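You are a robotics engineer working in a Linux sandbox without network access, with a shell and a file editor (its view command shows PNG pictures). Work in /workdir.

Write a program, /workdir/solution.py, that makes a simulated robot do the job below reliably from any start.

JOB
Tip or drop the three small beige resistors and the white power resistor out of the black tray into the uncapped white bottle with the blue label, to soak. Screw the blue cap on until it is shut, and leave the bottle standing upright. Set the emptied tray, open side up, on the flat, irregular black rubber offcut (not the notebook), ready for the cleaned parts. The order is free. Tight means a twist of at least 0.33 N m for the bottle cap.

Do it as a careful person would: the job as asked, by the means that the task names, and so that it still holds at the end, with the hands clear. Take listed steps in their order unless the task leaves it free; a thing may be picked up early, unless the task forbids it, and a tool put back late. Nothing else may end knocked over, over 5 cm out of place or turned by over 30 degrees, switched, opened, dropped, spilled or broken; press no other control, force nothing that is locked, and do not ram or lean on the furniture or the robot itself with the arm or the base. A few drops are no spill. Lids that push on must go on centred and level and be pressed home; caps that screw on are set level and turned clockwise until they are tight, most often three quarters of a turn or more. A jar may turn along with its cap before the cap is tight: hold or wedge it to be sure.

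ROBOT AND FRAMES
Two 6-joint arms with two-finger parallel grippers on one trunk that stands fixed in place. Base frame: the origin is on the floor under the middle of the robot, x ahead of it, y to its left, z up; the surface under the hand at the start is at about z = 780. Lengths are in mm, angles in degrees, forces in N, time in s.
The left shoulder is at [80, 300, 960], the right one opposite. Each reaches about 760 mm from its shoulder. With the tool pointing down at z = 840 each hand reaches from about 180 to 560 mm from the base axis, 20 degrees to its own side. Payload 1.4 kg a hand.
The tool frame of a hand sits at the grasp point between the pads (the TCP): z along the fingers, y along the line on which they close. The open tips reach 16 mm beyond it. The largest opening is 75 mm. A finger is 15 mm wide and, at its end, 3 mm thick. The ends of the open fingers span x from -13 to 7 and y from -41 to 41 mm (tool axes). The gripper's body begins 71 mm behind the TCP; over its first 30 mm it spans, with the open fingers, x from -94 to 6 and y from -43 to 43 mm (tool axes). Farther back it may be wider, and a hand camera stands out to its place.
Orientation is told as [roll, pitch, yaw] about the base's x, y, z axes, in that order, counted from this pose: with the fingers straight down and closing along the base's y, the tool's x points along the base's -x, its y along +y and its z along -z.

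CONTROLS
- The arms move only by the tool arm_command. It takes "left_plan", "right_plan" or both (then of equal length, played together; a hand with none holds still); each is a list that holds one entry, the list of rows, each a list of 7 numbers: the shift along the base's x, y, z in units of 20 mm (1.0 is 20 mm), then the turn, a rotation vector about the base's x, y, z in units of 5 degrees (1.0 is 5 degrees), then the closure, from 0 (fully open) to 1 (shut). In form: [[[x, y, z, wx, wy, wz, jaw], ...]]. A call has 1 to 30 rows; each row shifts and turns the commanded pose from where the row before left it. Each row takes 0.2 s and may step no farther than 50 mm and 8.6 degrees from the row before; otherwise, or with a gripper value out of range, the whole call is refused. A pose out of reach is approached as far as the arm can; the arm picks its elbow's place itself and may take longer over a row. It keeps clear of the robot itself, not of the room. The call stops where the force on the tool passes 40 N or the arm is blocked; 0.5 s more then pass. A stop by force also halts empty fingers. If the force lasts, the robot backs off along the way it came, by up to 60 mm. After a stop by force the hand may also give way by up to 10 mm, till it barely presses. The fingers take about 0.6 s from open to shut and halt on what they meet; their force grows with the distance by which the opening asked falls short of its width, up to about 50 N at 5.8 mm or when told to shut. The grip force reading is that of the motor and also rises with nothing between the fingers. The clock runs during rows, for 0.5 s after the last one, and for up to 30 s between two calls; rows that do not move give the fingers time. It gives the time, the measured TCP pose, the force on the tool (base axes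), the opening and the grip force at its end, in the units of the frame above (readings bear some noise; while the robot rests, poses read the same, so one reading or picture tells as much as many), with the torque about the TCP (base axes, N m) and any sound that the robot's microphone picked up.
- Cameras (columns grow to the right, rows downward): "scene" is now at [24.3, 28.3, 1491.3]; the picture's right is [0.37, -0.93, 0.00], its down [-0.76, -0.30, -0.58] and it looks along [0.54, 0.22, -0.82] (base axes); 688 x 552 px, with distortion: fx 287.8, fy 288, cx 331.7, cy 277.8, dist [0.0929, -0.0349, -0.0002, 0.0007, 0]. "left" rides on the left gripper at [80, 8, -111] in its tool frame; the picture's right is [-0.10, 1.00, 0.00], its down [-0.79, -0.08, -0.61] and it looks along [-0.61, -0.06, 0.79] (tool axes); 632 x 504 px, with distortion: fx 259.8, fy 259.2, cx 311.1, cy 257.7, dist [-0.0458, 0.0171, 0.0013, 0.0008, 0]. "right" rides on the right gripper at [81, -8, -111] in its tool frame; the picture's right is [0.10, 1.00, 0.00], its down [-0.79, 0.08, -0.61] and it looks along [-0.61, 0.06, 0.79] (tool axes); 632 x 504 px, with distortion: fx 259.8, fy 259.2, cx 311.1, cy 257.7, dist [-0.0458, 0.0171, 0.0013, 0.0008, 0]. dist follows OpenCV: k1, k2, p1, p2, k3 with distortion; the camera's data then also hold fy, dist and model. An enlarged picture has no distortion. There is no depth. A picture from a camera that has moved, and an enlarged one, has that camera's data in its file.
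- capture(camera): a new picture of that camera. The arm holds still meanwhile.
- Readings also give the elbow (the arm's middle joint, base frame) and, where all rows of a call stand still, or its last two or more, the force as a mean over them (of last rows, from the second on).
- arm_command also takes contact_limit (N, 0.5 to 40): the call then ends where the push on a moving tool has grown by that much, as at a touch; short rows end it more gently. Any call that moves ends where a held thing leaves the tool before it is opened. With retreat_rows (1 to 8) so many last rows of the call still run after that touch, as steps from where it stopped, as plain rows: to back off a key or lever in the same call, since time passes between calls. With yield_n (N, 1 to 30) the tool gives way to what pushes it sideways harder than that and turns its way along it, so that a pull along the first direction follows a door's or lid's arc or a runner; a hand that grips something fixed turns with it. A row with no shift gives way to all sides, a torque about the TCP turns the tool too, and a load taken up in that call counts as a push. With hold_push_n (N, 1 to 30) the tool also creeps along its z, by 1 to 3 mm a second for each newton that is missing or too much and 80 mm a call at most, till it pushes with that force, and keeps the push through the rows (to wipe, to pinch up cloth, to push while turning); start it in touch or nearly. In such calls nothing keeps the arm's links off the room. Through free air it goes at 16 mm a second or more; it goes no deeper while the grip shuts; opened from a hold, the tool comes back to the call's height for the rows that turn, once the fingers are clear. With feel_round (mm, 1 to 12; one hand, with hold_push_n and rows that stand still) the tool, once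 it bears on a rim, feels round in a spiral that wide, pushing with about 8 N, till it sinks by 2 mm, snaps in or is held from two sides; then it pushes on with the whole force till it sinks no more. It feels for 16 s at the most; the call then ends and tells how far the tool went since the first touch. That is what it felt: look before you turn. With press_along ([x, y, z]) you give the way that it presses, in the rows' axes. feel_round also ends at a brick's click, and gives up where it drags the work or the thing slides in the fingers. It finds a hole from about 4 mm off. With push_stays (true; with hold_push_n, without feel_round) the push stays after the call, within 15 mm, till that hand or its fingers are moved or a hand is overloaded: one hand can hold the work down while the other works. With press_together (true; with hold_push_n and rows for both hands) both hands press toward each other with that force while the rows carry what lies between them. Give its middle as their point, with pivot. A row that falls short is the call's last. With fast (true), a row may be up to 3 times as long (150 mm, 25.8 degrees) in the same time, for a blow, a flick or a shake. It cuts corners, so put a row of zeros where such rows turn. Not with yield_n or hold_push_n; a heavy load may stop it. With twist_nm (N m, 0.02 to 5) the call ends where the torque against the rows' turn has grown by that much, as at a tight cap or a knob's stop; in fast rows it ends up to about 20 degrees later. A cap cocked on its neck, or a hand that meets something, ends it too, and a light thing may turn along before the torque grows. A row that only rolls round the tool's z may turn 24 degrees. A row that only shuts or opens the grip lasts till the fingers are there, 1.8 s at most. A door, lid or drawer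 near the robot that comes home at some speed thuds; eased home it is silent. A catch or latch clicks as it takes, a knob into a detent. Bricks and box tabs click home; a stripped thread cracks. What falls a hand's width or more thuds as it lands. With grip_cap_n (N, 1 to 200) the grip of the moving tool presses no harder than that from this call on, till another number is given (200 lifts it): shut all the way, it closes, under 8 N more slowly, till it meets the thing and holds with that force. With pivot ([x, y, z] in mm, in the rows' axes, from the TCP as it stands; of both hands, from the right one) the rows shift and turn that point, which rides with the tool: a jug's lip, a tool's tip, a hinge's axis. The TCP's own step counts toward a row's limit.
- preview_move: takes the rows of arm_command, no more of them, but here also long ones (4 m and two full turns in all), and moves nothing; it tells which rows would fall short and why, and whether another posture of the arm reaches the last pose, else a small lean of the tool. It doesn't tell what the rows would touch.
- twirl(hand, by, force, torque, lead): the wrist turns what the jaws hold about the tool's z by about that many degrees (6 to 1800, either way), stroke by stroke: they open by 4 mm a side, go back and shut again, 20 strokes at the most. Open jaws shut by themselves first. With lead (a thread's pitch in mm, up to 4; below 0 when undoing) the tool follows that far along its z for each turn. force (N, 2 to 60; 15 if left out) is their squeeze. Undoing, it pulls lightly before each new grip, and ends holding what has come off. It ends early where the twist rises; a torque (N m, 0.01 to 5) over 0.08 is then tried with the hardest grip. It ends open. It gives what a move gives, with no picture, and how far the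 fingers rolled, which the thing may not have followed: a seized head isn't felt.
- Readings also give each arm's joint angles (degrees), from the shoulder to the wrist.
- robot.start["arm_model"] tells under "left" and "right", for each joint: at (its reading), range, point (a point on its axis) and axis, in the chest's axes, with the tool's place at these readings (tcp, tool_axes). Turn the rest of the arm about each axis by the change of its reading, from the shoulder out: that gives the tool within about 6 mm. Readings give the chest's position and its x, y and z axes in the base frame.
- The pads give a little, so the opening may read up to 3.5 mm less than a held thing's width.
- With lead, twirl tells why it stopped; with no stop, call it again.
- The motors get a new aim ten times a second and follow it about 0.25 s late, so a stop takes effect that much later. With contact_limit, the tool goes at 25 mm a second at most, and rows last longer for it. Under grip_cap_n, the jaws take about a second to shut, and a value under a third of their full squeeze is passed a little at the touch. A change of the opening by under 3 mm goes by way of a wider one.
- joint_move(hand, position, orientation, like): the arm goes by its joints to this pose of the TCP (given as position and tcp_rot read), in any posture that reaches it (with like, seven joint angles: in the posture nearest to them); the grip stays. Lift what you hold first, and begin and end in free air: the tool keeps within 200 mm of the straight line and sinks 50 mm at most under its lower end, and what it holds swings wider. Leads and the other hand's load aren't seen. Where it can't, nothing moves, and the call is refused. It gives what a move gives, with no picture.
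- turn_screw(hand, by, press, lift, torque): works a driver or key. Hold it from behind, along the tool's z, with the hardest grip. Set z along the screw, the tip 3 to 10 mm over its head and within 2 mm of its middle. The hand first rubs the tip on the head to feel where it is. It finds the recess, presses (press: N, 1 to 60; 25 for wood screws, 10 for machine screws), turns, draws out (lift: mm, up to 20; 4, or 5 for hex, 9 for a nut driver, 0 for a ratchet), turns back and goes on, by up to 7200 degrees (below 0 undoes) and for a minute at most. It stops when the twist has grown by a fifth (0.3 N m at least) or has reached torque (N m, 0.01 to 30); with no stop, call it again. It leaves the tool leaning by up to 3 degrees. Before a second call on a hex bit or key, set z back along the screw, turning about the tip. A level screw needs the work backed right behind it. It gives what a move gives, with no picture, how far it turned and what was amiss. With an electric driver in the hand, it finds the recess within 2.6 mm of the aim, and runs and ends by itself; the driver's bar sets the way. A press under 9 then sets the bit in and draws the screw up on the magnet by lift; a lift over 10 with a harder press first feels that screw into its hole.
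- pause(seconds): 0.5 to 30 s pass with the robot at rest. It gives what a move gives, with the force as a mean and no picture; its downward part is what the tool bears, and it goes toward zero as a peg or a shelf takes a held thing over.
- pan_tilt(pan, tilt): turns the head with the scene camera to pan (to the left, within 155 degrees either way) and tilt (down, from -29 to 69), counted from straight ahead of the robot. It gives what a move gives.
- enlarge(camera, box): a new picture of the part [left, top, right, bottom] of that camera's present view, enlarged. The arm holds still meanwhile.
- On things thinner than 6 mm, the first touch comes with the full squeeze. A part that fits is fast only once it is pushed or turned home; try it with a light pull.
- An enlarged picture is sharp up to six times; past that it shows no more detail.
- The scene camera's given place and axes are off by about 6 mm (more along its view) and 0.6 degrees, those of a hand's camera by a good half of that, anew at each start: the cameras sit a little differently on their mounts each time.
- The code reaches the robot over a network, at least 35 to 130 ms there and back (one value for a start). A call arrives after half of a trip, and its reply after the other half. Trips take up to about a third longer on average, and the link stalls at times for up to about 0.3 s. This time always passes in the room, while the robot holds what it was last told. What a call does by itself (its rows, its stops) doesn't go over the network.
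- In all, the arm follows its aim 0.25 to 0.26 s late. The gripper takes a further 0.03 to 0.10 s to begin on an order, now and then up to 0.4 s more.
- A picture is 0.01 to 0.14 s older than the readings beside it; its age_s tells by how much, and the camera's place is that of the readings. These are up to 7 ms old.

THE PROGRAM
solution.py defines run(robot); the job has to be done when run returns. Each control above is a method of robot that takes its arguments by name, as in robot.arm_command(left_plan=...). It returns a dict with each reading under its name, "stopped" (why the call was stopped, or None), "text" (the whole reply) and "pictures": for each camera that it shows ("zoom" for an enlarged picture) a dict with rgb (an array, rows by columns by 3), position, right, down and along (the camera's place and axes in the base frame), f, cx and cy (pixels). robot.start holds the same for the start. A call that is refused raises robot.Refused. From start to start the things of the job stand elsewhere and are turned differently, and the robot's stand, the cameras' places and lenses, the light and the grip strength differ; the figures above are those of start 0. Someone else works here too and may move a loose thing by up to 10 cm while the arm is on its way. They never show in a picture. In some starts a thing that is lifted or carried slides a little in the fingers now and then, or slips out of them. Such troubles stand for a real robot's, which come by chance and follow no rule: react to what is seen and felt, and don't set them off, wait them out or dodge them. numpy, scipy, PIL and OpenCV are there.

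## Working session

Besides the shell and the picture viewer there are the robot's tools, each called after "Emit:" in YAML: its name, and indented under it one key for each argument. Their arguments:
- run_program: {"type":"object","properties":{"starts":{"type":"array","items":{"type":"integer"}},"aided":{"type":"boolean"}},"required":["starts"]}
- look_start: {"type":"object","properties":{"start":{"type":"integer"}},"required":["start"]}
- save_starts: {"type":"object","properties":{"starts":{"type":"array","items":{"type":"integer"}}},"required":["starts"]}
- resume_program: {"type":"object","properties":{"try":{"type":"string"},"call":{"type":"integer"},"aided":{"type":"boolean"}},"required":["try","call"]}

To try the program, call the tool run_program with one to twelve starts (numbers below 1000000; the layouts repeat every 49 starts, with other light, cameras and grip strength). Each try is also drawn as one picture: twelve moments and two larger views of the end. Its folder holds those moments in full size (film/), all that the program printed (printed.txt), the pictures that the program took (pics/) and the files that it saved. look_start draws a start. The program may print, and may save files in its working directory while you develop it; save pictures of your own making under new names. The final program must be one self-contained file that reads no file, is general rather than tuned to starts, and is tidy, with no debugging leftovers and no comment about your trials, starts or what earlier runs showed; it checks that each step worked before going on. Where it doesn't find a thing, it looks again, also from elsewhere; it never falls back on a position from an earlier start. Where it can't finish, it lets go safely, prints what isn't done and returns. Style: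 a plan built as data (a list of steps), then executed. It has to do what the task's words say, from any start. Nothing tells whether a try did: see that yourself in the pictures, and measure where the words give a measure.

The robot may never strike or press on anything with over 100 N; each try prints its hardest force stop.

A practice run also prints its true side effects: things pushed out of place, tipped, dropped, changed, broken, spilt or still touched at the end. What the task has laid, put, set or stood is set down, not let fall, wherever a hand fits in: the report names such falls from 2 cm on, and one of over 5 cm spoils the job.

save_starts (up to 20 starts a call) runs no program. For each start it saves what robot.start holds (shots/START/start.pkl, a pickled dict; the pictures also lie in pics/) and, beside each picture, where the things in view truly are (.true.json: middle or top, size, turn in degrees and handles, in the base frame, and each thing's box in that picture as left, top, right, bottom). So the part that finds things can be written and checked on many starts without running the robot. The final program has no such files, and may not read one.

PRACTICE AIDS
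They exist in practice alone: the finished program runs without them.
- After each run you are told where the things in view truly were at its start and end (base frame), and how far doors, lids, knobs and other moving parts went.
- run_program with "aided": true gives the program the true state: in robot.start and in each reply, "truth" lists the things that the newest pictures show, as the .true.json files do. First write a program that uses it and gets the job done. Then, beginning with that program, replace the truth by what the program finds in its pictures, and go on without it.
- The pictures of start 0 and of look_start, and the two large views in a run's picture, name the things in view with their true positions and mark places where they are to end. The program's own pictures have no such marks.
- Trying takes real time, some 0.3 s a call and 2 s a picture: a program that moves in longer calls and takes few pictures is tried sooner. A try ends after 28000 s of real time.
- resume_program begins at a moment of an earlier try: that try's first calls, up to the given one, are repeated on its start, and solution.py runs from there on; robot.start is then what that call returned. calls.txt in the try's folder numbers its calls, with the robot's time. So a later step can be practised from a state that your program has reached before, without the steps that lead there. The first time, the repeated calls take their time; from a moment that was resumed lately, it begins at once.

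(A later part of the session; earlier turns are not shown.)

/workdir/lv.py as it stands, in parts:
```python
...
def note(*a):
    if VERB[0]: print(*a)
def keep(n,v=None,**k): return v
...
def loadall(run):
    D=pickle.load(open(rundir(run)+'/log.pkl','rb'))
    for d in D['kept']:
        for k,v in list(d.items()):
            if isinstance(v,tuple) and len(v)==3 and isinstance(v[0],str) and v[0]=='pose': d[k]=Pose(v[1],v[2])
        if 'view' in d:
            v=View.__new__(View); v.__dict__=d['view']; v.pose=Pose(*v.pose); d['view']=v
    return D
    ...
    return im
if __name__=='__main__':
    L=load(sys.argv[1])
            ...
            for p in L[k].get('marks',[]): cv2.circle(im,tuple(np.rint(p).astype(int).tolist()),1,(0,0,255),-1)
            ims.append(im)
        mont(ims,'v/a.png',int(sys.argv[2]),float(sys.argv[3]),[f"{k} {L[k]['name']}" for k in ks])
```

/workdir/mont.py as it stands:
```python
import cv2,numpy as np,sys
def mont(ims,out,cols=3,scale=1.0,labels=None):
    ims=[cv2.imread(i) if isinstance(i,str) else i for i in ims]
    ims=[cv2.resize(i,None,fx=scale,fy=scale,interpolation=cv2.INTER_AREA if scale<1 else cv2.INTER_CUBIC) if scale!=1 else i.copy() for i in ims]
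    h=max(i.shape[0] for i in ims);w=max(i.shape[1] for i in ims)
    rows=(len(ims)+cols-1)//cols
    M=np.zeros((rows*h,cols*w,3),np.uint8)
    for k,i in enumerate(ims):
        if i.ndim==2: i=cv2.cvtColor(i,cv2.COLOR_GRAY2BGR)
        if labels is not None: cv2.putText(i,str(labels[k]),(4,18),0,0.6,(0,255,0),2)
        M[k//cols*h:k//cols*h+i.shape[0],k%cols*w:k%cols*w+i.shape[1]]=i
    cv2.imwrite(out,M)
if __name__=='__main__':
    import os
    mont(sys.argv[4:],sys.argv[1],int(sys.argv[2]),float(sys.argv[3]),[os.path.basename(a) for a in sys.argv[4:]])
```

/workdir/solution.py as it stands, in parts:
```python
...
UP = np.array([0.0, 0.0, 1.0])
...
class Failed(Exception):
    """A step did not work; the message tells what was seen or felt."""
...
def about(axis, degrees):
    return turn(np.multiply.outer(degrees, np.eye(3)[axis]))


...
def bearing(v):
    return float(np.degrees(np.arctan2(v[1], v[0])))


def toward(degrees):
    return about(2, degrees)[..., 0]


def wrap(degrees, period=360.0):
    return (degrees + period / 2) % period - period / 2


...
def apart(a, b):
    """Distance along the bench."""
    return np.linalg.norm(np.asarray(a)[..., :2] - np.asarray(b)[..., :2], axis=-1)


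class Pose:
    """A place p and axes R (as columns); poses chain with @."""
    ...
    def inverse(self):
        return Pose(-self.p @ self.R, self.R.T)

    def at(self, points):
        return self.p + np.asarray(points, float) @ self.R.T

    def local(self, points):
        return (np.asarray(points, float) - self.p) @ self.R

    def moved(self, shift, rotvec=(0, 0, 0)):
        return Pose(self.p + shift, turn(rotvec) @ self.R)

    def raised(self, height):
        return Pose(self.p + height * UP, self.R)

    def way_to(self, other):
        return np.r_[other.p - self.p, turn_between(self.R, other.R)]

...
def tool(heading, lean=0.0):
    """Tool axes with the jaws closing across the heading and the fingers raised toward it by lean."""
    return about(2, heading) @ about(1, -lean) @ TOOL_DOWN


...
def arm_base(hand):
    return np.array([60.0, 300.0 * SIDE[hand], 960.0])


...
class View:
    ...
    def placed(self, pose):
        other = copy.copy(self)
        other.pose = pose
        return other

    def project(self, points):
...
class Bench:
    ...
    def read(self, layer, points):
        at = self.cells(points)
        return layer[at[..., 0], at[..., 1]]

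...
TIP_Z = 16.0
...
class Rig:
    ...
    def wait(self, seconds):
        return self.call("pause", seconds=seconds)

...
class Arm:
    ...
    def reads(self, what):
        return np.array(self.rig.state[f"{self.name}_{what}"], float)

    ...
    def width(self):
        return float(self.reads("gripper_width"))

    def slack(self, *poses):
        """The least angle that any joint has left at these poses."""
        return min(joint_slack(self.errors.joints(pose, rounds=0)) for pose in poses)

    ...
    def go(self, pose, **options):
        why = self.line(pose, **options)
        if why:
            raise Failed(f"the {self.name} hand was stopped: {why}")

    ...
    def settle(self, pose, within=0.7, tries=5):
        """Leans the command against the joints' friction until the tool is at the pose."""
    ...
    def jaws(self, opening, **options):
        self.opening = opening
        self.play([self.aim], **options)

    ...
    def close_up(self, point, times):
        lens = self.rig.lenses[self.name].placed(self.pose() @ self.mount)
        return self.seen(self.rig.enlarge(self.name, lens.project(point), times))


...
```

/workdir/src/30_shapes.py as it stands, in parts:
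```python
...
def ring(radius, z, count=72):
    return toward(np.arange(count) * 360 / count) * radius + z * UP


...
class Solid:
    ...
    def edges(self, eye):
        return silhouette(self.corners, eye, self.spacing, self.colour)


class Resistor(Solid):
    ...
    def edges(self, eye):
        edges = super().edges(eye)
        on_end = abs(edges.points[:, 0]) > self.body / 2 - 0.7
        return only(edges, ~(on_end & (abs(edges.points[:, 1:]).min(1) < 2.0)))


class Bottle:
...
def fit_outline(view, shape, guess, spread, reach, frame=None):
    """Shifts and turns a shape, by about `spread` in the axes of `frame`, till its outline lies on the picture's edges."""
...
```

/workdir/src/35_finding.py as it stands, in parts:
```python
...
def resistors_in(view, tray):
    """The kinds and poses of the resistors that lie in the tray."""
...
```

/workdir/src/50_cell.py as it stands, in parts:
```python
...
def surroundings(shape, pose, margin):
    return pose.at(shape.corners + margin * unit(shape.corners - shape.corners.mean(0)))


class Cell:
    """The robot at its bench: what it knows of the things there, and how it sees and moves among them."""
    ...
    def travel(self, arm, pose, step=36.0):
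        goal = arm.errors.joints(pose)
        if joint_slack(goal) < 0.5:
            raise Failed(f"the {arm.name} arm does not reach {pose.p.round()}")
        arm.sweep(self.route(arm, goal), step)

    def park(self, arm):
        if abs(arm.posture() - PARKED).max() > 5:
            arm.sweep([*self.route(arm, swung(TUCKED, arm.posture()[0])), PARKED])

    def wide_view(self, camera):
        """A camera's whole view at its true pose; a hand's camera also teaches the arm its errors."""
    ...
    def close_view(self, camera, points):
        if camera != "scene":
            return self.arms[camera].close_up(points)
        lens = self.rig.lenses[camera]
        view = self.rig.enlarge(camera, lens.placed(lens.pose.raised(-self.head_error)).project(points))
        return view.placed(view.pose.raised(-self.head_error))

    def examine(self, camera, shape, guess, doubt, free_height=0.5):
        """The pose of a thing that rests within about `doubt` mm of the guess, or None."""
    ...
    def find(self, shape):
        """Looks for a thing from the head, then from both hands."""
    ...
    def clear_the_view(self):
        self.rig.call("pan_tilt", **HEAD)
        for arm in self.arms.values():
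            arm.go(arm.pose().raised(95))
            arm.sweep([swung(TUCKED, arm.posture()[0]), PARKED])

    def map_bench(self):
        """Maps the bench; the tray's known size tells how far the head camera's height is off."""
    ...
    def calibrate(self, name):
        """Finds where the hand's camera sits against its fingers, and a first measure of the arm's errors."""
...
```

```bash
cd /workdir && cat > src/60_resistors.py <<'E'
# ---------------------------------------------------------------- the resistors

def resistor_grips(kind, pose):
    """Both upright grips across a lying resistor; more of it sticks out on the camera's side."""
    floor = pose.p - kind.side / 2 * UP
    return [Pose(floor + (TIP_Z + 1.0) * UP + 2.0 * toward(heading), tool(heading)) for heading in (pose.yaw, pose.yaw + 180)]


def pick_resistor(cell, arm, kind, pose):
    arm.jaws(kind.side + 11)
    for height, doubt in ((45, 8), (14, 3)):
        grip = max(resistor_grips(kind, pose), key=lambda each: arm.slack(each, each.raised(45)))
        if height > 20:
            cell.travel(arm, grip.raised(height))
        else:
            arm.go(grip.raised(height), step=10)
            arm.settle(grip.raised(height), within=1.5, tries=3)
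        cell.wide_view(arm.name)
        pose = cell.examine(arm.name, kind, pose, doubt)
        if pose is None:
            raise Failed(f"the {kind.name} is no longer where it lay")
    grip = min(resistor_grips(kind, pose), key=lambda each: abs(wrap(each.yaw - grip.yaw)))
    arm.settle(grip.raised(12), within=1.0, tries=3)
    arm.settle(grip, tries=8)
    arm.jaws(0, grip_cap_n=25)
    arm.rig.wait(0.5)
    note("gripped", arm.width(), arm.reads("grip_force"))
    held = grip.inverse() @ pose
    arm.go(grip.raised(30), step=8)
    arm.rig.wait(0.8)
    held = resistor_in_hand(arm, kind, held)
    return held


def resistor_in_hand(arm, kind, held):
    view = arm.close_up(surroundings(kind, arm.pose() @ held, 12)).placed(arm.mount)
    fit = fit_outline(view, kind, held, [3, 0.5, 3, 0.5, 8, 0.5], 3)
    note("   in hand", arm.width(), fit.pose.p, held.way_to(fit.pose), fit.support)
    keep("held", view, fit=fit.pose, support=fit.support, shape=kind.name)
    return fit.pose if fit.support > 0.5 else held


def bottle_from_side(cell, arm, bottle, doubt):
    arm.rig.wait(0.8)
    view = arm.close_up(bottle.at(np.vstack([ring(36 + doubt, 55), ring(20 + doubt, 150 + doubt)])))
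    fit = fit_outline(view, BOTTLE, bottle, [doubt] * 3 + [1.0, 1.0, 0.01], doubt)
    note("   side", bottle.way_to(fit.pose), fit.support)
    keep("bottle", view, fit=fit.pose, support=fit.support)
    return fit.pose


def drop_resistor(cell, arm, kind, held):
    bottle = cell.places["bottle"]
    heading = bearing(bottle.p - arm_base(arm.name))

    def over_mouth(height):
        axis = held.R[:, 0] * np.sign(held.R[0, 0])
        end = held.p + axis * kind.body / 2
        R = bottle.R @ tool(heading, 90) @ about(1, np.degrees(np.arctan2(axis[2], axis[0])))
        return Pose(bottle.at([0, 0, Bottle.HEIGHT + height]) - R @ end, R)

    cell.travel(arm, over_mouth(35).moved(-45 * toward(heading)), step=25)
    bottle = bottle_from_side(cell, arm, bottle, 12)
    arm.go(over_mouth(22), step=10)
    for _ in range(5):
        arm.settle(over_mouth(14), within=1.0)
        bottle = bottle_from_side(cell, arm, bottle, 5)
        held = resistor_in_hand(arm, kind, held)
        note("off", arm.pose().way_to(over_mouth(14)))
        if apart(arm.pose().p, over_mouth(14).p) < 1.5:
            break
    keep("head", cell.close_view("scene", bottle.at(ring(40, 145))))
    depth = held.p[0] + kind.body / 2 - 11
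    for height in np.linspace(14, -min(depth, 9), 6)[1:]:
        arm.settle(over_mouth(height), tries=1)
    arm.settle(over_mouth(height), within=1.5, tries=3)
    bottle = bottle_from_side(cell, arm, bottle, 4)
    note("off in", arm.pose().way_to(over_mouth(height)), arm.width())
    keep("head", cell.close_view("scene", bottle.at(ring(40, 145))))
    arm.jaws(kind.side + 11)
    arm.rig.wait(0.5)
    arm.go(arm.pose().moved(30 * UP), step=10)
    arm.go(arm.pose().moved(-50 * toward(heading)))


E
cat > src/x6.py <<'E'
def run(robot):
    cell=Cell(robot); cell.clear_the_view(); cell.map_bench()
    cell.find(TRAY); cell.find(BOTTLE)
    cell.calibrate('right'); arm=cell.arms['right']
    tray=cell.find(TRAY)
    R=resistors_in(keep('res',cell.close_view('scene',surroundings(TRAY,tray,10))),tray)
    for kind,pose in R:
        held=pick_resistor(cell,arm,kind,pose)
        drop_resistor(cell,arm,kind,held)
    cell.park(arm); cell.wide_view('scene')
E
cat > b.sh <<'E'
#!/bin/sh
cd /workdir; cat src/[1-8]*.py src/${1:-90_plan}.py src/dev.py > solution.py; python -m py_compile solution.py
E
chmod +x b.sh; ./b.sh x6
python - <<'E'
s=open('/workdir/lv.py').read()
s=s.replace("""            ims.append(im)""","""            if 'fit' in L[k]:
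                v=L[k]['view'];sh=SH[L[k].get('shape',L[k]['name'])];P=L[k]['fit']
                for p in v.project(P.at(sh.edges(P.local(v.pose.p)).points)): cv2.circle(im,tuple(np.rint(np.clip(p,-999,2000)*16).astype(int).tolist()),10,(0,0,255),-1,cv2.LINE_AA,4)
            ims.append(im)""").replace("if __name__","SH={s.name:s for s in[TRAY,BOTTLE,CAP,SMALL_RESISTOR,POWER_RESISTOR]};SH['capped']=CAPPED_BOTTLE\nif __name__").replace("""{L[k]['name']}" for k in ks""","""{L[k]['name']} {round(L[k].get('support',0),2) or ''}" for k in ks""")
open('/workdir/lv.py','w').write(s)
E
```

```text
(no output)
```

Emit:
run_program:
  starts: [16]
  aided: true

```text
start 16: the program crashed; ended at 172 s after 161 calls; force stops 0; side effects: none; picture: runs/008_start16/film.png
truly, at the start (base frame, mm): small resistor middle [527.0, -185.0, 788.0], turned 119.0 degrees; alcohol bottle middle [443.0, 219.0, 852.0], turned 115.0 degrees; small resistor middle [505.0, -197.0, 788.0], turned 119.0 degrees; small resistor middle [462.0, -222.0, 788.0], turned 119.0 degrees; power resistor middle [484.0, -209.0, 789.0], turned 119.0 degrees; screw tray middle [488.0, -207.0, 788.0], turned 119.0 degrees; antistatic rubber offcut middle [455.0, -24.0, 781.0], turned -90.0 degrees; bottle cap middle [520.0, 160.0, 787.0], turned -90.0 degrees; empty antistatic bag middle [500.0, -38.0, 784.0], turned -52.0 degrees; nine volt battery middle [710.0, -232.0, 804.0], turned -102.0 degrees; marker pen middle [695.0, 108.0, 789.0], turned 28.0 degrees; notebook middle [770.0, 298.0, 786.0], turned -77.0 degrees; glass fuse middle [680.0, -600.0, 783.0], turned -20.0 degrees; cross screwdriver middle [780.0, -102.0, 795.0], turned -28.0 degrees
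truly, at the end (base frame, mm): small resistor middle [519.0, -193.0, 788.0], turned 119.0 degrees; alcohol bottle middle [443.0, 219.0, 852.0], turned 115.0 degrees; small resistor middle [497.0, -205.0, 788.0], turned 119.0 degrees; screw tray middle [479.0, -214.0, 788.0], turned 119.0 degrees; antistatic rubber offcut middle [455.0, -24.0, 781.0], turned -90.0 degrees; empty antistatic bag middle [500.0, -38.0, 784.0], turned -52.0 degrees; nine volt battery middle [710.0, -232.0, 804.0], turned -102.0 degrees; cross screwdriver middle [780.0, -102.0, 795.0], turned -28.0 degrees; pliers middle [773.0, 16.0, 788.0], turned 18.0 degrees; lithium cell middle [847.0, -333.0, 794.0], turned -86.0 degrees; bottle cap middle [520.0, 160.0, 787.0], turned -90.0 degrees; marker pen middle [695.0, 108.0, 789.0], turned 28.0 degrees; lithium cell middle [849.0, -358.0, 794.0], turned -86.0 degrees; cell tray middle [850.0, -370.0, 788.0], turned -86.0 degrees; insulating tape middle [930.0, -182.0, 789.0], turned -90.0 degrees
Traceback (most recent call last):
  File "solution.py", line 1201, in run
    try: _run(Logged(robot))
         ~~~~^^^^^^^^^^^^^^^
  File "solution.py", line 1172, in run
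    held=pick_resistor(cell,arm,kind,pose)
  File "solution.py", line 1100, in pick_resistor
    raise Failed(f"the {kind.name} is no longer where it lay")
<run_path>.Failed: the small resistor is no longer where it lay
```

```bash
cd /workdir && cut -c1-220 runs/008_start16/say.txt | grep -v match; python lv.py 8
```

```text
[15]    examine scene tray [-4.8 -1.8 -0.   0.1 -0.  -1.3] 0.83
[16]    examine scene tray [-7.9  4.  14.4 -0.  -0.  -0. ] 1.0
[18]    examine scene tray [-3.7 -0.8  0.  -0.  -0.  -1.4] 1.0
[18] found tray <[ 485.3 -214.8  780. ] x[0.88, 0.48, 0.0] z[-0.0, 0.0, 1.0]>
[20]    examine scene bottle [-16.8  14.7  -0.   -0.   -0.    0.1] 0.06
[21]    examine scene bottle [-0.6  0.1 -0.1 -0.  -0.1  2.7] 0.63
[21] found bottle <[442.3 211.6 779.9] x[1.0, 0.05, 0.0] z[-0.0, 0.0, 1.0]>
[25] tips right [-1.   0.1  1.9 -0.2  0.   0.3] 2.47
[29] tips right [-1.1  0.   1.9 -0.1  0.   0.2] 2.49
[29]    route right 0 -139.08 [11.3 22.3 71.8 70.2 90.  -0. ]
[32]    fix right [ -4.7 -10.4   2.8  -1.6   2.3  -1.6]
[32]    route right 0 -133.61 [ -8.9  24.4  70.5  63.8  71.  -43.7]
[35]    fix right [ 0.1  1.5 -0.4  0.1 -0.1  0.2]
[35]    route right 0 -133.31 [ 33.3  25.5  68.9  64.7 106.6  43. ]
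[38]    fix right [ 0.   0.3 -2.8 -0.4 -0.1 -0.1]
[38]    route right 0 -135.14 [33.3  0.  85.  60.  90.   0. ]
[42]    examine scene tray [-3.7 -0.7  0.  -0.  -0.  -1.4] 1.0
[42] found tray <[ 485.3 -214.7  780. ] x[0.88, 0.48, 0.0] z[-0.0, 0.0, 1.0]>
[43]    resistor small resistor Fit(pose=<[ 458.9 -229.2  788.5] x[0.48, -0.88, -0.0] z[0.0, 0.0, 1.0]>, support=0.9682539682539683)
[43]    resistor power resistor Fit(pose=<[ 480.9 -217.3  789. ] x[-0.48, 0.88, -0.0] z[0.0, 0.0, 1.0]>, support=0.9758064516129032)
[43]    resistor small resistor Fit(pose=<[ 502.8 -205.2  788.5] x[0.48, -0.88, -0.0] z[0.0, 0.0, 1.0]>, support=0.9841269841269841)
[43]    resistor small resistor Fit(pose=<[ 524.8 -193.3  788.5] x[0.48, -0.88, -0.0] z[0.0, 0.0, 1.0]>, support=0.96875)
[44]    route right 0 -3.0 [ 4.8 37.2 85.9 53.8 88.3 65. ]
[47]    fix right [ 3.9  0.5  0.7  0.2 -0.1  0.1]
[48]    examine right small resistor [ 0.3  0.2  0.2 -0.   0.1  0.1] 1.0
[49]    settle [-1.2  0.7 -6.3 -0.   0.8 -0. ]
[50]    settle [ 1.4 -0.3  0.3  0.  -0.5 -0.2]
[52]    fix right [ 0.2  0.4  0.   0.1  0.1 -0.1]
[53]    examine right small resistor [-0.1  0.1  0.3 -0.   0.1 -0. ] 1.0
[53]    settle [ 1.2 -0.5 -1.4 -0.1 -0.5 -0.2]
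[54]    settle [-0.8 -0.7 -0.8 -0.1 -0.1  0.1]
[55]    settle [-1.5  0.1 -0.6 -0.2  0.1  0.2]
[56]    settle [ -1.1  -0.3 -11.7   0.    0.1  -0.1]
[57]    settle [-0.4 -0.1 -6.6  0.   0.1 -0.1]
[58]    settle [ 1.1 -0.1 -1.4  0.   0.1 -0.1]
[59]    settle [ 1.4  0.5  0.3  0.  -0.1  0. ]
[60]    settle [ 1.2  0.1 -0.1  0.  -0.3 -0.1]
[61]    settle [-0.6  0.8  0.1 -0.   0.2  0. ]
[62]    settle [-0.6  0.6 -0.  -0.   0.2  0. ]
[63]    settle [-0.4 -0.2  0.2  0.1 -0.2 -0.1]
[65] gripped 8.2 27.9
[68]    in hand 8.2 [ 2.3 -0.1 11.7] [ 0.3 -0.1 -0.8  0.   1.   0. ] 1.0
[68]    route right 10 -3.0 [ 53.5  30.5 115.7 -61.1  86.3  -0.7]
[71]    side [-4.6  0.7  2.2  0.2  0.5 -0. ] 1.0
[72]    settle [ -0.8   2.2 -14.1  -0.3   0.5   0.2]
[73]    settle [ 0.1  0.5 -5.9  0.2 -0.  -0. ]
[74]    settle [ 0.5  0.1 -2.2  0.4 -0.2 -0. ]
[75]    settle [-0.2 -0.6  0.4  0.2 -0.1 -0. ]
[77]    side [ 2.2  2.8  2.7 -0.8  0.5 -0. ] 0.98
[78]    in hand 8.2 [ 3.8 -0.1 11.5] [ 1.6  0.  -0.2  0.1  0.9  0. ] 1.0
[78] off [ 3.5  4.6  4.6  0.2 -0.2  0.1]
[78]    settle [ 3.5  4.6  4.6  0.2 -0.2  0.1]
[79]    settle [ 0.6  0.3 -0.  -0.4  0.3 -0. ]
[81]    side [-1.6 -0.6 -0.3 -0.1  0.6  0. ] 1.0
[82]    in hand 8.2 [ 4.  -0.1 11.2] [ 0.1 -0.  -0.2  0.   0.6  0. ] 1.0
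[82] off [ 0.7  0.3 -0.3 -0.1  0.5 -0. ]
[83]    settle [ 0.6  0.2 -3.9 -0.1  0.5 -0. ]
[84]    settle [-0.3  0.1 -1.6  0.1  0.1  0.1]
[85]    settle [-0.  -0.3 -4.   0.2  0.   0.1]
[86]    settle [ 0.6 -0.8 -3.8  0.1 -0.4 -0.3]
[87]    settle [-2.3  0.3 -7.  -0.3  0.   0.1]
[88]    settle [-0.7 -1.5 -3.8 -0.4  0.2 -0. ]
[89]    settle [-0.9 -0.9 -2.7 -0.5  0.2 -0. ]
[90]    settle [ 0.4 -0.9 -1.2 -0.5  0.2 -0. ]
[93]    side [ 0.4 -3.5  0.4 -0.6  0.2 -0. ] 0.99
[93] off in [ 0.3 -1.5 -1.  -1.1  0.3 -0. ] 8.2
[99]    route right 11 -3.0 [ 6.2 41.5 78.7 56.8 88.6 66.2]
[102]    fix right [-0.3  2.4  0.4 -0.1  0.   0.3]
[103]    examine right power resistor [-1.7 -0.7  0.4 -0.1  0.1 -0. ] 0.99
[104]    settle [-4.4 -3.3 -6.7 -0.1  0.7 -0.5]
[105]    settle [ 1.  -0.4  0.7 -0.  -0.  -0.1]
[107]    fix right [-0.1 -0.  -0.4  0.1 -0.  -0. ]
[108]    examine right power resistor [-0.2  0.1  0.3 -0.   0.1 -0. ] 0.98
[108]    settle [ 0.9 -0.3 -0.6 -0.1 -0.  -0.2]
[109]    settle [ 1.2  0.2 -0.5 -0.1 -0.1 -0.1]
[110]    settle [ 1.2  0.1  1.6 -0.1 -0.3 -0.1]
[111]    settle [  1.    0.4 -10.5   0.1  -0.2   0. ]
[112]    settle [-2.   0.1 -6.5 -0.1  0.5  0.1]
[113]    settle [-1.2  0.5 -3.8  0.1  0.4  0.2]
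[114]    settle [ 1.1  0.5  0.2  0.  -0.3  0.1]
[115]    settle [ 0.8  0.3  0.3  0.1 -0.5  0.1]
[116]    settle [ 0.6  0.1  0.1  0.1 -0.5  0.1]
[118] gripped 9.2 31.5
[121]    in hand 9.2 [ 2.5 -0.2 10.6] [ 0.5 -0.2 -1.4  0.  -2.1 -0.2] 0.94
[121]    route right 9 -1.15 [ 53.5  27.3 113.4 -52.3  86.2  -0.8]
[124]    side [-2.8  0.8  3.2 -0.3  0.4  0. ] 1.0
[125]    settle [ -0.3   2.  -12.1  -0.6   0.3  -0.2]
[126]    settle [-0.7  0.2 -6.5  0.1 -0.   0.1]
[127]    settle [-0.3 -0.6 -1.5  0.5 -0.4  0.1]
[128]    settle [-1.4 -1.5 -2.7 -0.2  0.2  0.1]
[129]    settle [-0.5 -0.7 -0.6 -0.3  0.3  0.1]
[132]    side [ 0.   0.7  0.3 -0.1  0.3 -0. ] 1.0
[133]    in hand 9.2 [ 4.  -0.1 11.2] [1.5 0.1 0.6 0.  3.4 0.1] 0.96
[133] off [ 1.   0.6  3.1  2.8 -1.6  0.1]
[134]    settle [ 1.   0.6 -1.5  2.8 -1.6  0.1]
[135]    settle [ 0.3 -0.7 -8.9  0.2 -0.1  0. ]
[136]    settle [-1.5  0.2 -6.6  0.3 -0.  -0.1]
[137]    settle [-0.1 -0.2 -6.6  0.2  0.  -0.2]
[138]    settle [ 0.7 -0.3 -7.9 -0.3  0.4 -0.2]
[139]    settle [-1.1  0.5 -7.6 -0.7  0.4 -0.1]
[140]    settle [ 0.1 -0.9 -7.5 -0.8  0.6  0. ]
[141]    settle [-0.2 -0.5 -7.  -0.8  0.5 -0.1]
[144]    side [ 1.   1.3  0.8 -0.4  0.6 -0. ] 0.99
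[144] off in [ 3.   1.5 -6.1 -1.2  1.1  0. ] 9.2
[146]   >> arm_command None ["right hand out of reach, approached as far as the arm can: row 1 (row 1: the arm can't take that pose from this posture; short by 0.0 mm and 4.0 degrees)"]
[150]    route right 12 -0.22 [ 7.1 47.  68.9 60.9 88.6 67.5]
[153]    fix right [ 0.   0.2  0.1 -0.1  0.1  0. ]
[154]    examine right small resistor [-5.  -2.7  0.3  0.  -0.  -0.1] 1.0
[155]    settle [-2.3 -0.5 14.8 -1.3  0.4  0.3]
[156]    settle [-1.5 -2.5 14.5 -1.2  0.6 -0. ]
[157]    settle [ 2.2  1.4 14.   0.  -0.3  0. ]
[160]    fix right [ 0.3 -2.  -0.   0.1  0.  -0.3]
[161]    examine right small resistor [ 1.8 -1.   0.1  0.  -0.  -0.8] 0.43
0:scene 1:map 2:map 3:map 4:map 5:map 6:map 7:map 8:scene 9:tray 10:tray 11:scene 12:tray 13:scene 14:bottle 15:bottle 16:tips 17:tips 18:wide 19:wide 20:wide 21:scene 22:tray 23:res 24:wide 25:small resistor 26:wide 27:small resistor 28:held 29:bottle 30:bottle 31:held 32:bottle 33:held 34:head 35:bottle 36:head 37:wide 38:power resistor 39:wide 40:power resistor 41:held 42:bottle 43:bottle 44:held 45:head 46:bottle 47:head 48:wide 49:small resistor 50:wide 51:small resistor
```

```bash
cd /workdir && python lv.py 8 3 0.8 28 33 36 45 46 47 50 51 && python - <<'E'
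from lv import *
D=loadall(8)
for i in list(range(133,160)):
    n,kw,r=D['log'][i]; print(i+1,n,r['right_position'],r['right_contact_force'],r['right_gripper_width'],r.get('right_joint angles'))
E
```

```text
Traceback (most recent call last):
  File "<stdin>", line 4, in <module>
KeyError: 'right_position'
```

View /workdir/v/a.png

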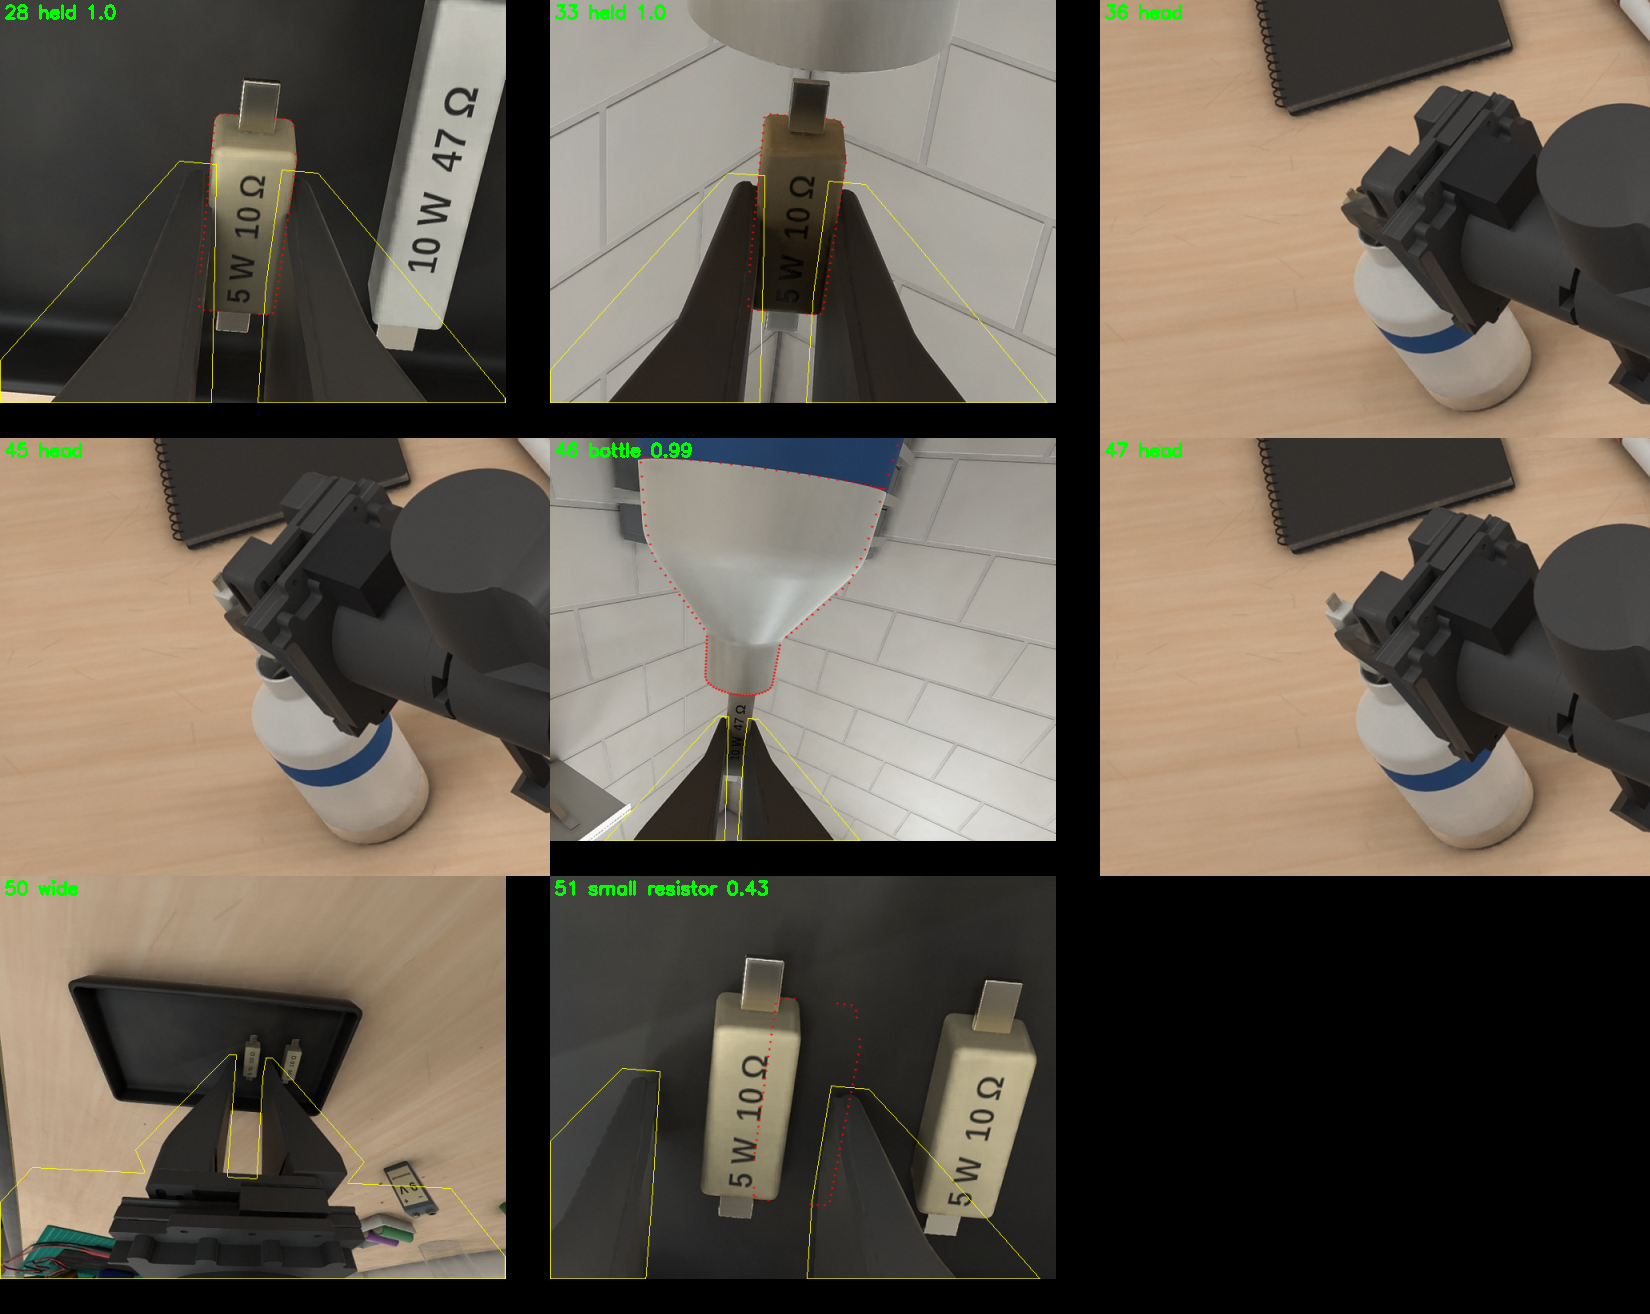

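```bash
cd /workdir && cat > lg.py <<'E'
from lv import *
D=loadall(sys.argv[1]);h=sys.argv[2]
for i in range(int(sys.argv[3])-1,min(int(sys.argv[4]),len(D['log']))):
    n,kw,r=D['log'][i]
    if h+'_position' in r:
        rows=np.array(kw[h+'_plan'][0]) if h+'_plan' in kw else None
        print(i+1,n[:5],'' if rows is None else (rows[:,:6].sum(0)*[20,20,20,5,5,5]).round(1).tolist(),r[h+'_position'],r[h+'_tcp_rot'],'F',r[h+'_contact_force'],'T',r[h+'_torque'],r[h+'_gripper_width'],*([r.get(h+'_joint angles')] if len(sys.argv)>5 else []))
    if 'truth' in r: print('    ',i+1,[(t['name'][:7],t['centre'],t['tilt']) for t in r['truth'] if any(k in t['name'] for k in os.environ.get('T','xx').split(','))])
E
T=power,alco python lg.py 8 right 131 149 j; python - <<'E'
from lv import *
D=loadall(8);print(D['log'][145][2]['text'])
E
```

```text
131 pause  [423.7, 213.5, 987.5] [-148.4, -88.5, -154.4] F [0.6, -0.3, 0.5] T [0.0, 0.01, 0.01] 9.2 [53.9, 37.5, 0.0, 100.9, -49.8, 86.6, -0.7]
     131 [('alcohol', [443.0, 219.0, 852.0], 0), ('power r', [443.0, 220.0, 960.0], 87)]
     132 [('alcohol', [443.0, 219.0, 852.0], 0), ('power r', [443.0, 220.0, 960.0], 87)]
     133 [('alcohol', [443.0, 219.0, 852.0], 0), ('power r', [443.0, 220.0, 959.0], 87)]
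     134 [('alcohol', [443.0, 219.0, 852.0], 0), ('power r', [443.0, 220.0, 959.0], 87)]
135 arm_c [0.9, 0.5, -1.3, 2.5, -1.5, 0.1] [423.8, 214.0, 990.4] [-170.3, -85.7, -132.5] F [0.4, -0.1, 2.0] T [-0.07, 0.02, 0.02] 9.2 [53.9, 38.5, 0.0, 101.8, -54.6, 86.7, -0.5]
     135 [('alcohol', [443.0, 219.0, 852.0], 0), ('power r', [444.0, 222.0, 963.0], 90)]
136 arm_c [0.3, -0.6, -5.0, 0.2, -0.1, 0.0] [425.5, 213.1, 983.5] [-169.3, -85.7, -133.4] F [-1.4, -1.1, 4.1] T [-0.08, 0.09, -0.1] 9.2 [53.6, 39.5, 0.0, 102.0, -55.8, 86.3, -0.5]
     136 [('alcohol', [443.0, 219.0, 852.0], 0), ('power r', [443.0, 223.0, 957.0], 90)]
137 arm_c [-1.3, 0.2, -5.0, 0.2, -0.0, -0.1] [424.0, 213.4, 978.9] [-169.7, -85.6, -132.9] F [2.1, 1.8, 1.2] T [-0.07, 0.06, -0.03] 9.2 [53.7, 40.0, 0.0, 102.4, -56.7, 86.3, -0.5]
     137 [('alcohol', [443.0, 219.0, 852.0], 0), ('power r', [443.0, 222.0, 952.0], 90)]
138 arm_c [-0.0, -0.2, -5.0, 0.2, 0.0, -0.1] [423.1, 213.4, 975.6] [-170.7, -85.0, -131.9] F [-1.3, -2.1, 2.4] T [-0.08, 0.04, 0.02] 9.2 [53.8, 40.7, 0.0, 102.9, -58.5, 86.4, -0.5]
     138 [('alcohol', [443.0, 219.0, 852.0], 0), ('power r', [442.0, 222.0, 949.0], 91)]
139 arm_c [0.6, -0.3, -5.0, -0.3, 0.3, -0.2] [424.8, 212.5, 975.3] [-172.5, -84.7, -130.2] F [-1.6, 0.4, 4.0] T [-0.1, 0.0, 0.01] 9.2 [53.6, 41.0, 0.0, 102.9, -59.2, 86.4, -0.4]
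     139 [('alcohol', [443.0, 219.0, 852.0], 0), ('power r', [443.0, 222.0, 949.0], 91)]
140 arm_c [-1.0, 0.4, -5.0, -0.6, 0.4, -0.1] [423.6, 213.8, 975.2] [-172.5, -84.5, -130.3] F [0.1, -1.7, 2.0] T [-0.1, 0.04, 0.02] 9.2 [53.9, 41.1, 0.0, 102.9, -59.4, 86.7, -0.4]
     140 [('alcohol', [443.0, 219.0, 852.0], 0), ('power r', [443.0, 222.0, 949.0], 91)]
141 arm_c [0.1, -0.8, -5.0, -0.7, 0.5, 0.0] [423.9, 213.4, 974.7] [-173.1, -84.5, -129.6] F [-1.6, -3.0, 3.4] T [-0.09, 0.04, 0.01] 9.2 [53.8, 41.1, 0.0, 102.9, -59.5, 86.5, -0.3]
     141 [('alcohol', [443.0, 219.0, 852.0], 0), ('power r', [443.0, 222.0, 949.0], 91)]
142 arm_c [-0.2, -0.4, -5.0, -0.8, 0.5, -0.1] [423.4, 213.8, 974.5] [-173.7, -84.6, -129.1] F [-3.1, -3.5, 3.7] T [-0.03, -0.03, 0.02] 9.2 [53.8, 41.2, 0.0, 102.9, -59.5, 86.6, -0.3]
     142 [('alcohol', [443.0, 219.0, 852.0], 0), ('power r', [443.0, 222.0, 949.0], 91)]
143 pause  [423.4, 213.8, 974.6] [-173.7, -84.5, -129.1] F [-2.0, -2.3, 2.5] T [-0.03, 0.01, -0.02] 9.2 [53.8, 41.2, 0.0, 102.9, -59.5, 86.5, -0.3]
     143 [('alcohol', [443.0, 219.0, 852.0], 0), ('power r', [443.0, 222.0, 949.0], 91)]
     144 [('alcohol', [443.0, 219.0, 852.0], 0), ('power r', [443.0, 222.0, 949.0], 91)]
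     145 [('alcohol', [443.0, 219.0, 852.0], 0), ('power r', [443.0, 222.0, 949.0], 91)]
146 arm_c [0.0, 0.0, 0.0, 0.0, 0.0, 0.0] [424.1, 213.9, 978.2] [-173.2, -83.9, -129.5] F [-0.3, -0.2, -0.2] T [0.04, -0.06, 0.02] 21.1 [53.8, 41.1, 0.0, 102.8, -60.0, 86.6, -0.4]
     146 [('alcohol', [443.0, 219.0, 852.0], 0), ('power r', [436.0, 208.0, 937.0], 132)]
147 pause  [424.1, 213.9, 978.2] [-173.3, -83.9, -129.5] F [0.4, -0.6, -0.7] T [0.03, -0.04, 0.01] 21.1 [53.8, 41.1, 0.0, 102.8, -60.0, 86.6, -0.4]
     147 [('alcohol', [443.0, 219.0, 852.0], 0), ('power r', [436.0, 208.0, 937.0], 132)]
148 arm_c [0.2, -0.1, 30.1, 0.0, -0.0, -0.1] [422.7, 211.5, 964.8] [-172.1, -85.5, -130.7] F [1.6, 1.1, -3.1] T [0.02, -0.07, 0.0] 21.1 [53.8, 41.7, 0.0, 103.7, -59.8, 86.6, -0.4]
     148 [('alcohol', [443.0, 219.0, 852.0], 0), ('power r', [436.0, 208.0, 937.0], 132)]
149 arm_c [-31.5, -42.4, -44.1, -1.4, 1.0, -0.0] [390.1, 170.5, 926.9] [-171.5, -86.8, -131.3] F [2.1, 2.7, -5.8] T [0.08, -0.12, 0.02] 21.1 [54.0, 39.4, 0.0, 119.3, -71.9, 86.8, -0.3]
     149 [('alcohol', [443.0, 219.0, 852.0], 0), ('power r', [443.0, 218.0, 801.0], 147)]
time_s: 153.7
left_position: [27.7, 689.9, 1160.1]
left_tcp_rot: [-0.2, -59.7, 95.2]
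left_contact_force: [-0.1, 0.7, 1.0]
left_mean force: [-0.28, 0.75, 0.52]
left_torque: [-0.03, 0.02, 0.01]
left_gripper_width: 75.0
left_grip_force: 0.1
left_joint angles: [-94.7, -10.0, 0.0, 90.6, 39.7, 90.2, 0.2]
left_elbow: [61.9, 274.2, 1219.9]
right_position: [424.1, 213.9, 978.2]
right_tcp_rot: [-173.2, -83.9, -129.5]
right_contact_force: [-0.3, -0.2, -0.2]
right_mean force: [-0.74, -1.13, 0.2]
right_torque: [0.04, -0.06, 0.02]
right_gripper_width: 21.1
right_grip_force: 0.1
right_joint angles: [53.8, 41.1, 0.0, 102.8, -60.0, 86.6, -0.4]
right_elbow: [174.1, -144.0, 1158.9]
right hand out of reach, approached as far as the arm can: row 1 (row 1: the arm can't take that pose from this posture; short by 0.0 mm and 4.0 degrees)
right joints allow a turn about the tool's z of: [110.0, -110.0]
chest position: [0.1, -0.3, 960.0]
chest axes: [[1.0, 0.0, 0.0], [0.0, 1.0, 0.0], [0.0, 0.0, 1.0]]
head pan, tilt: [-10.1, 60.1]
```

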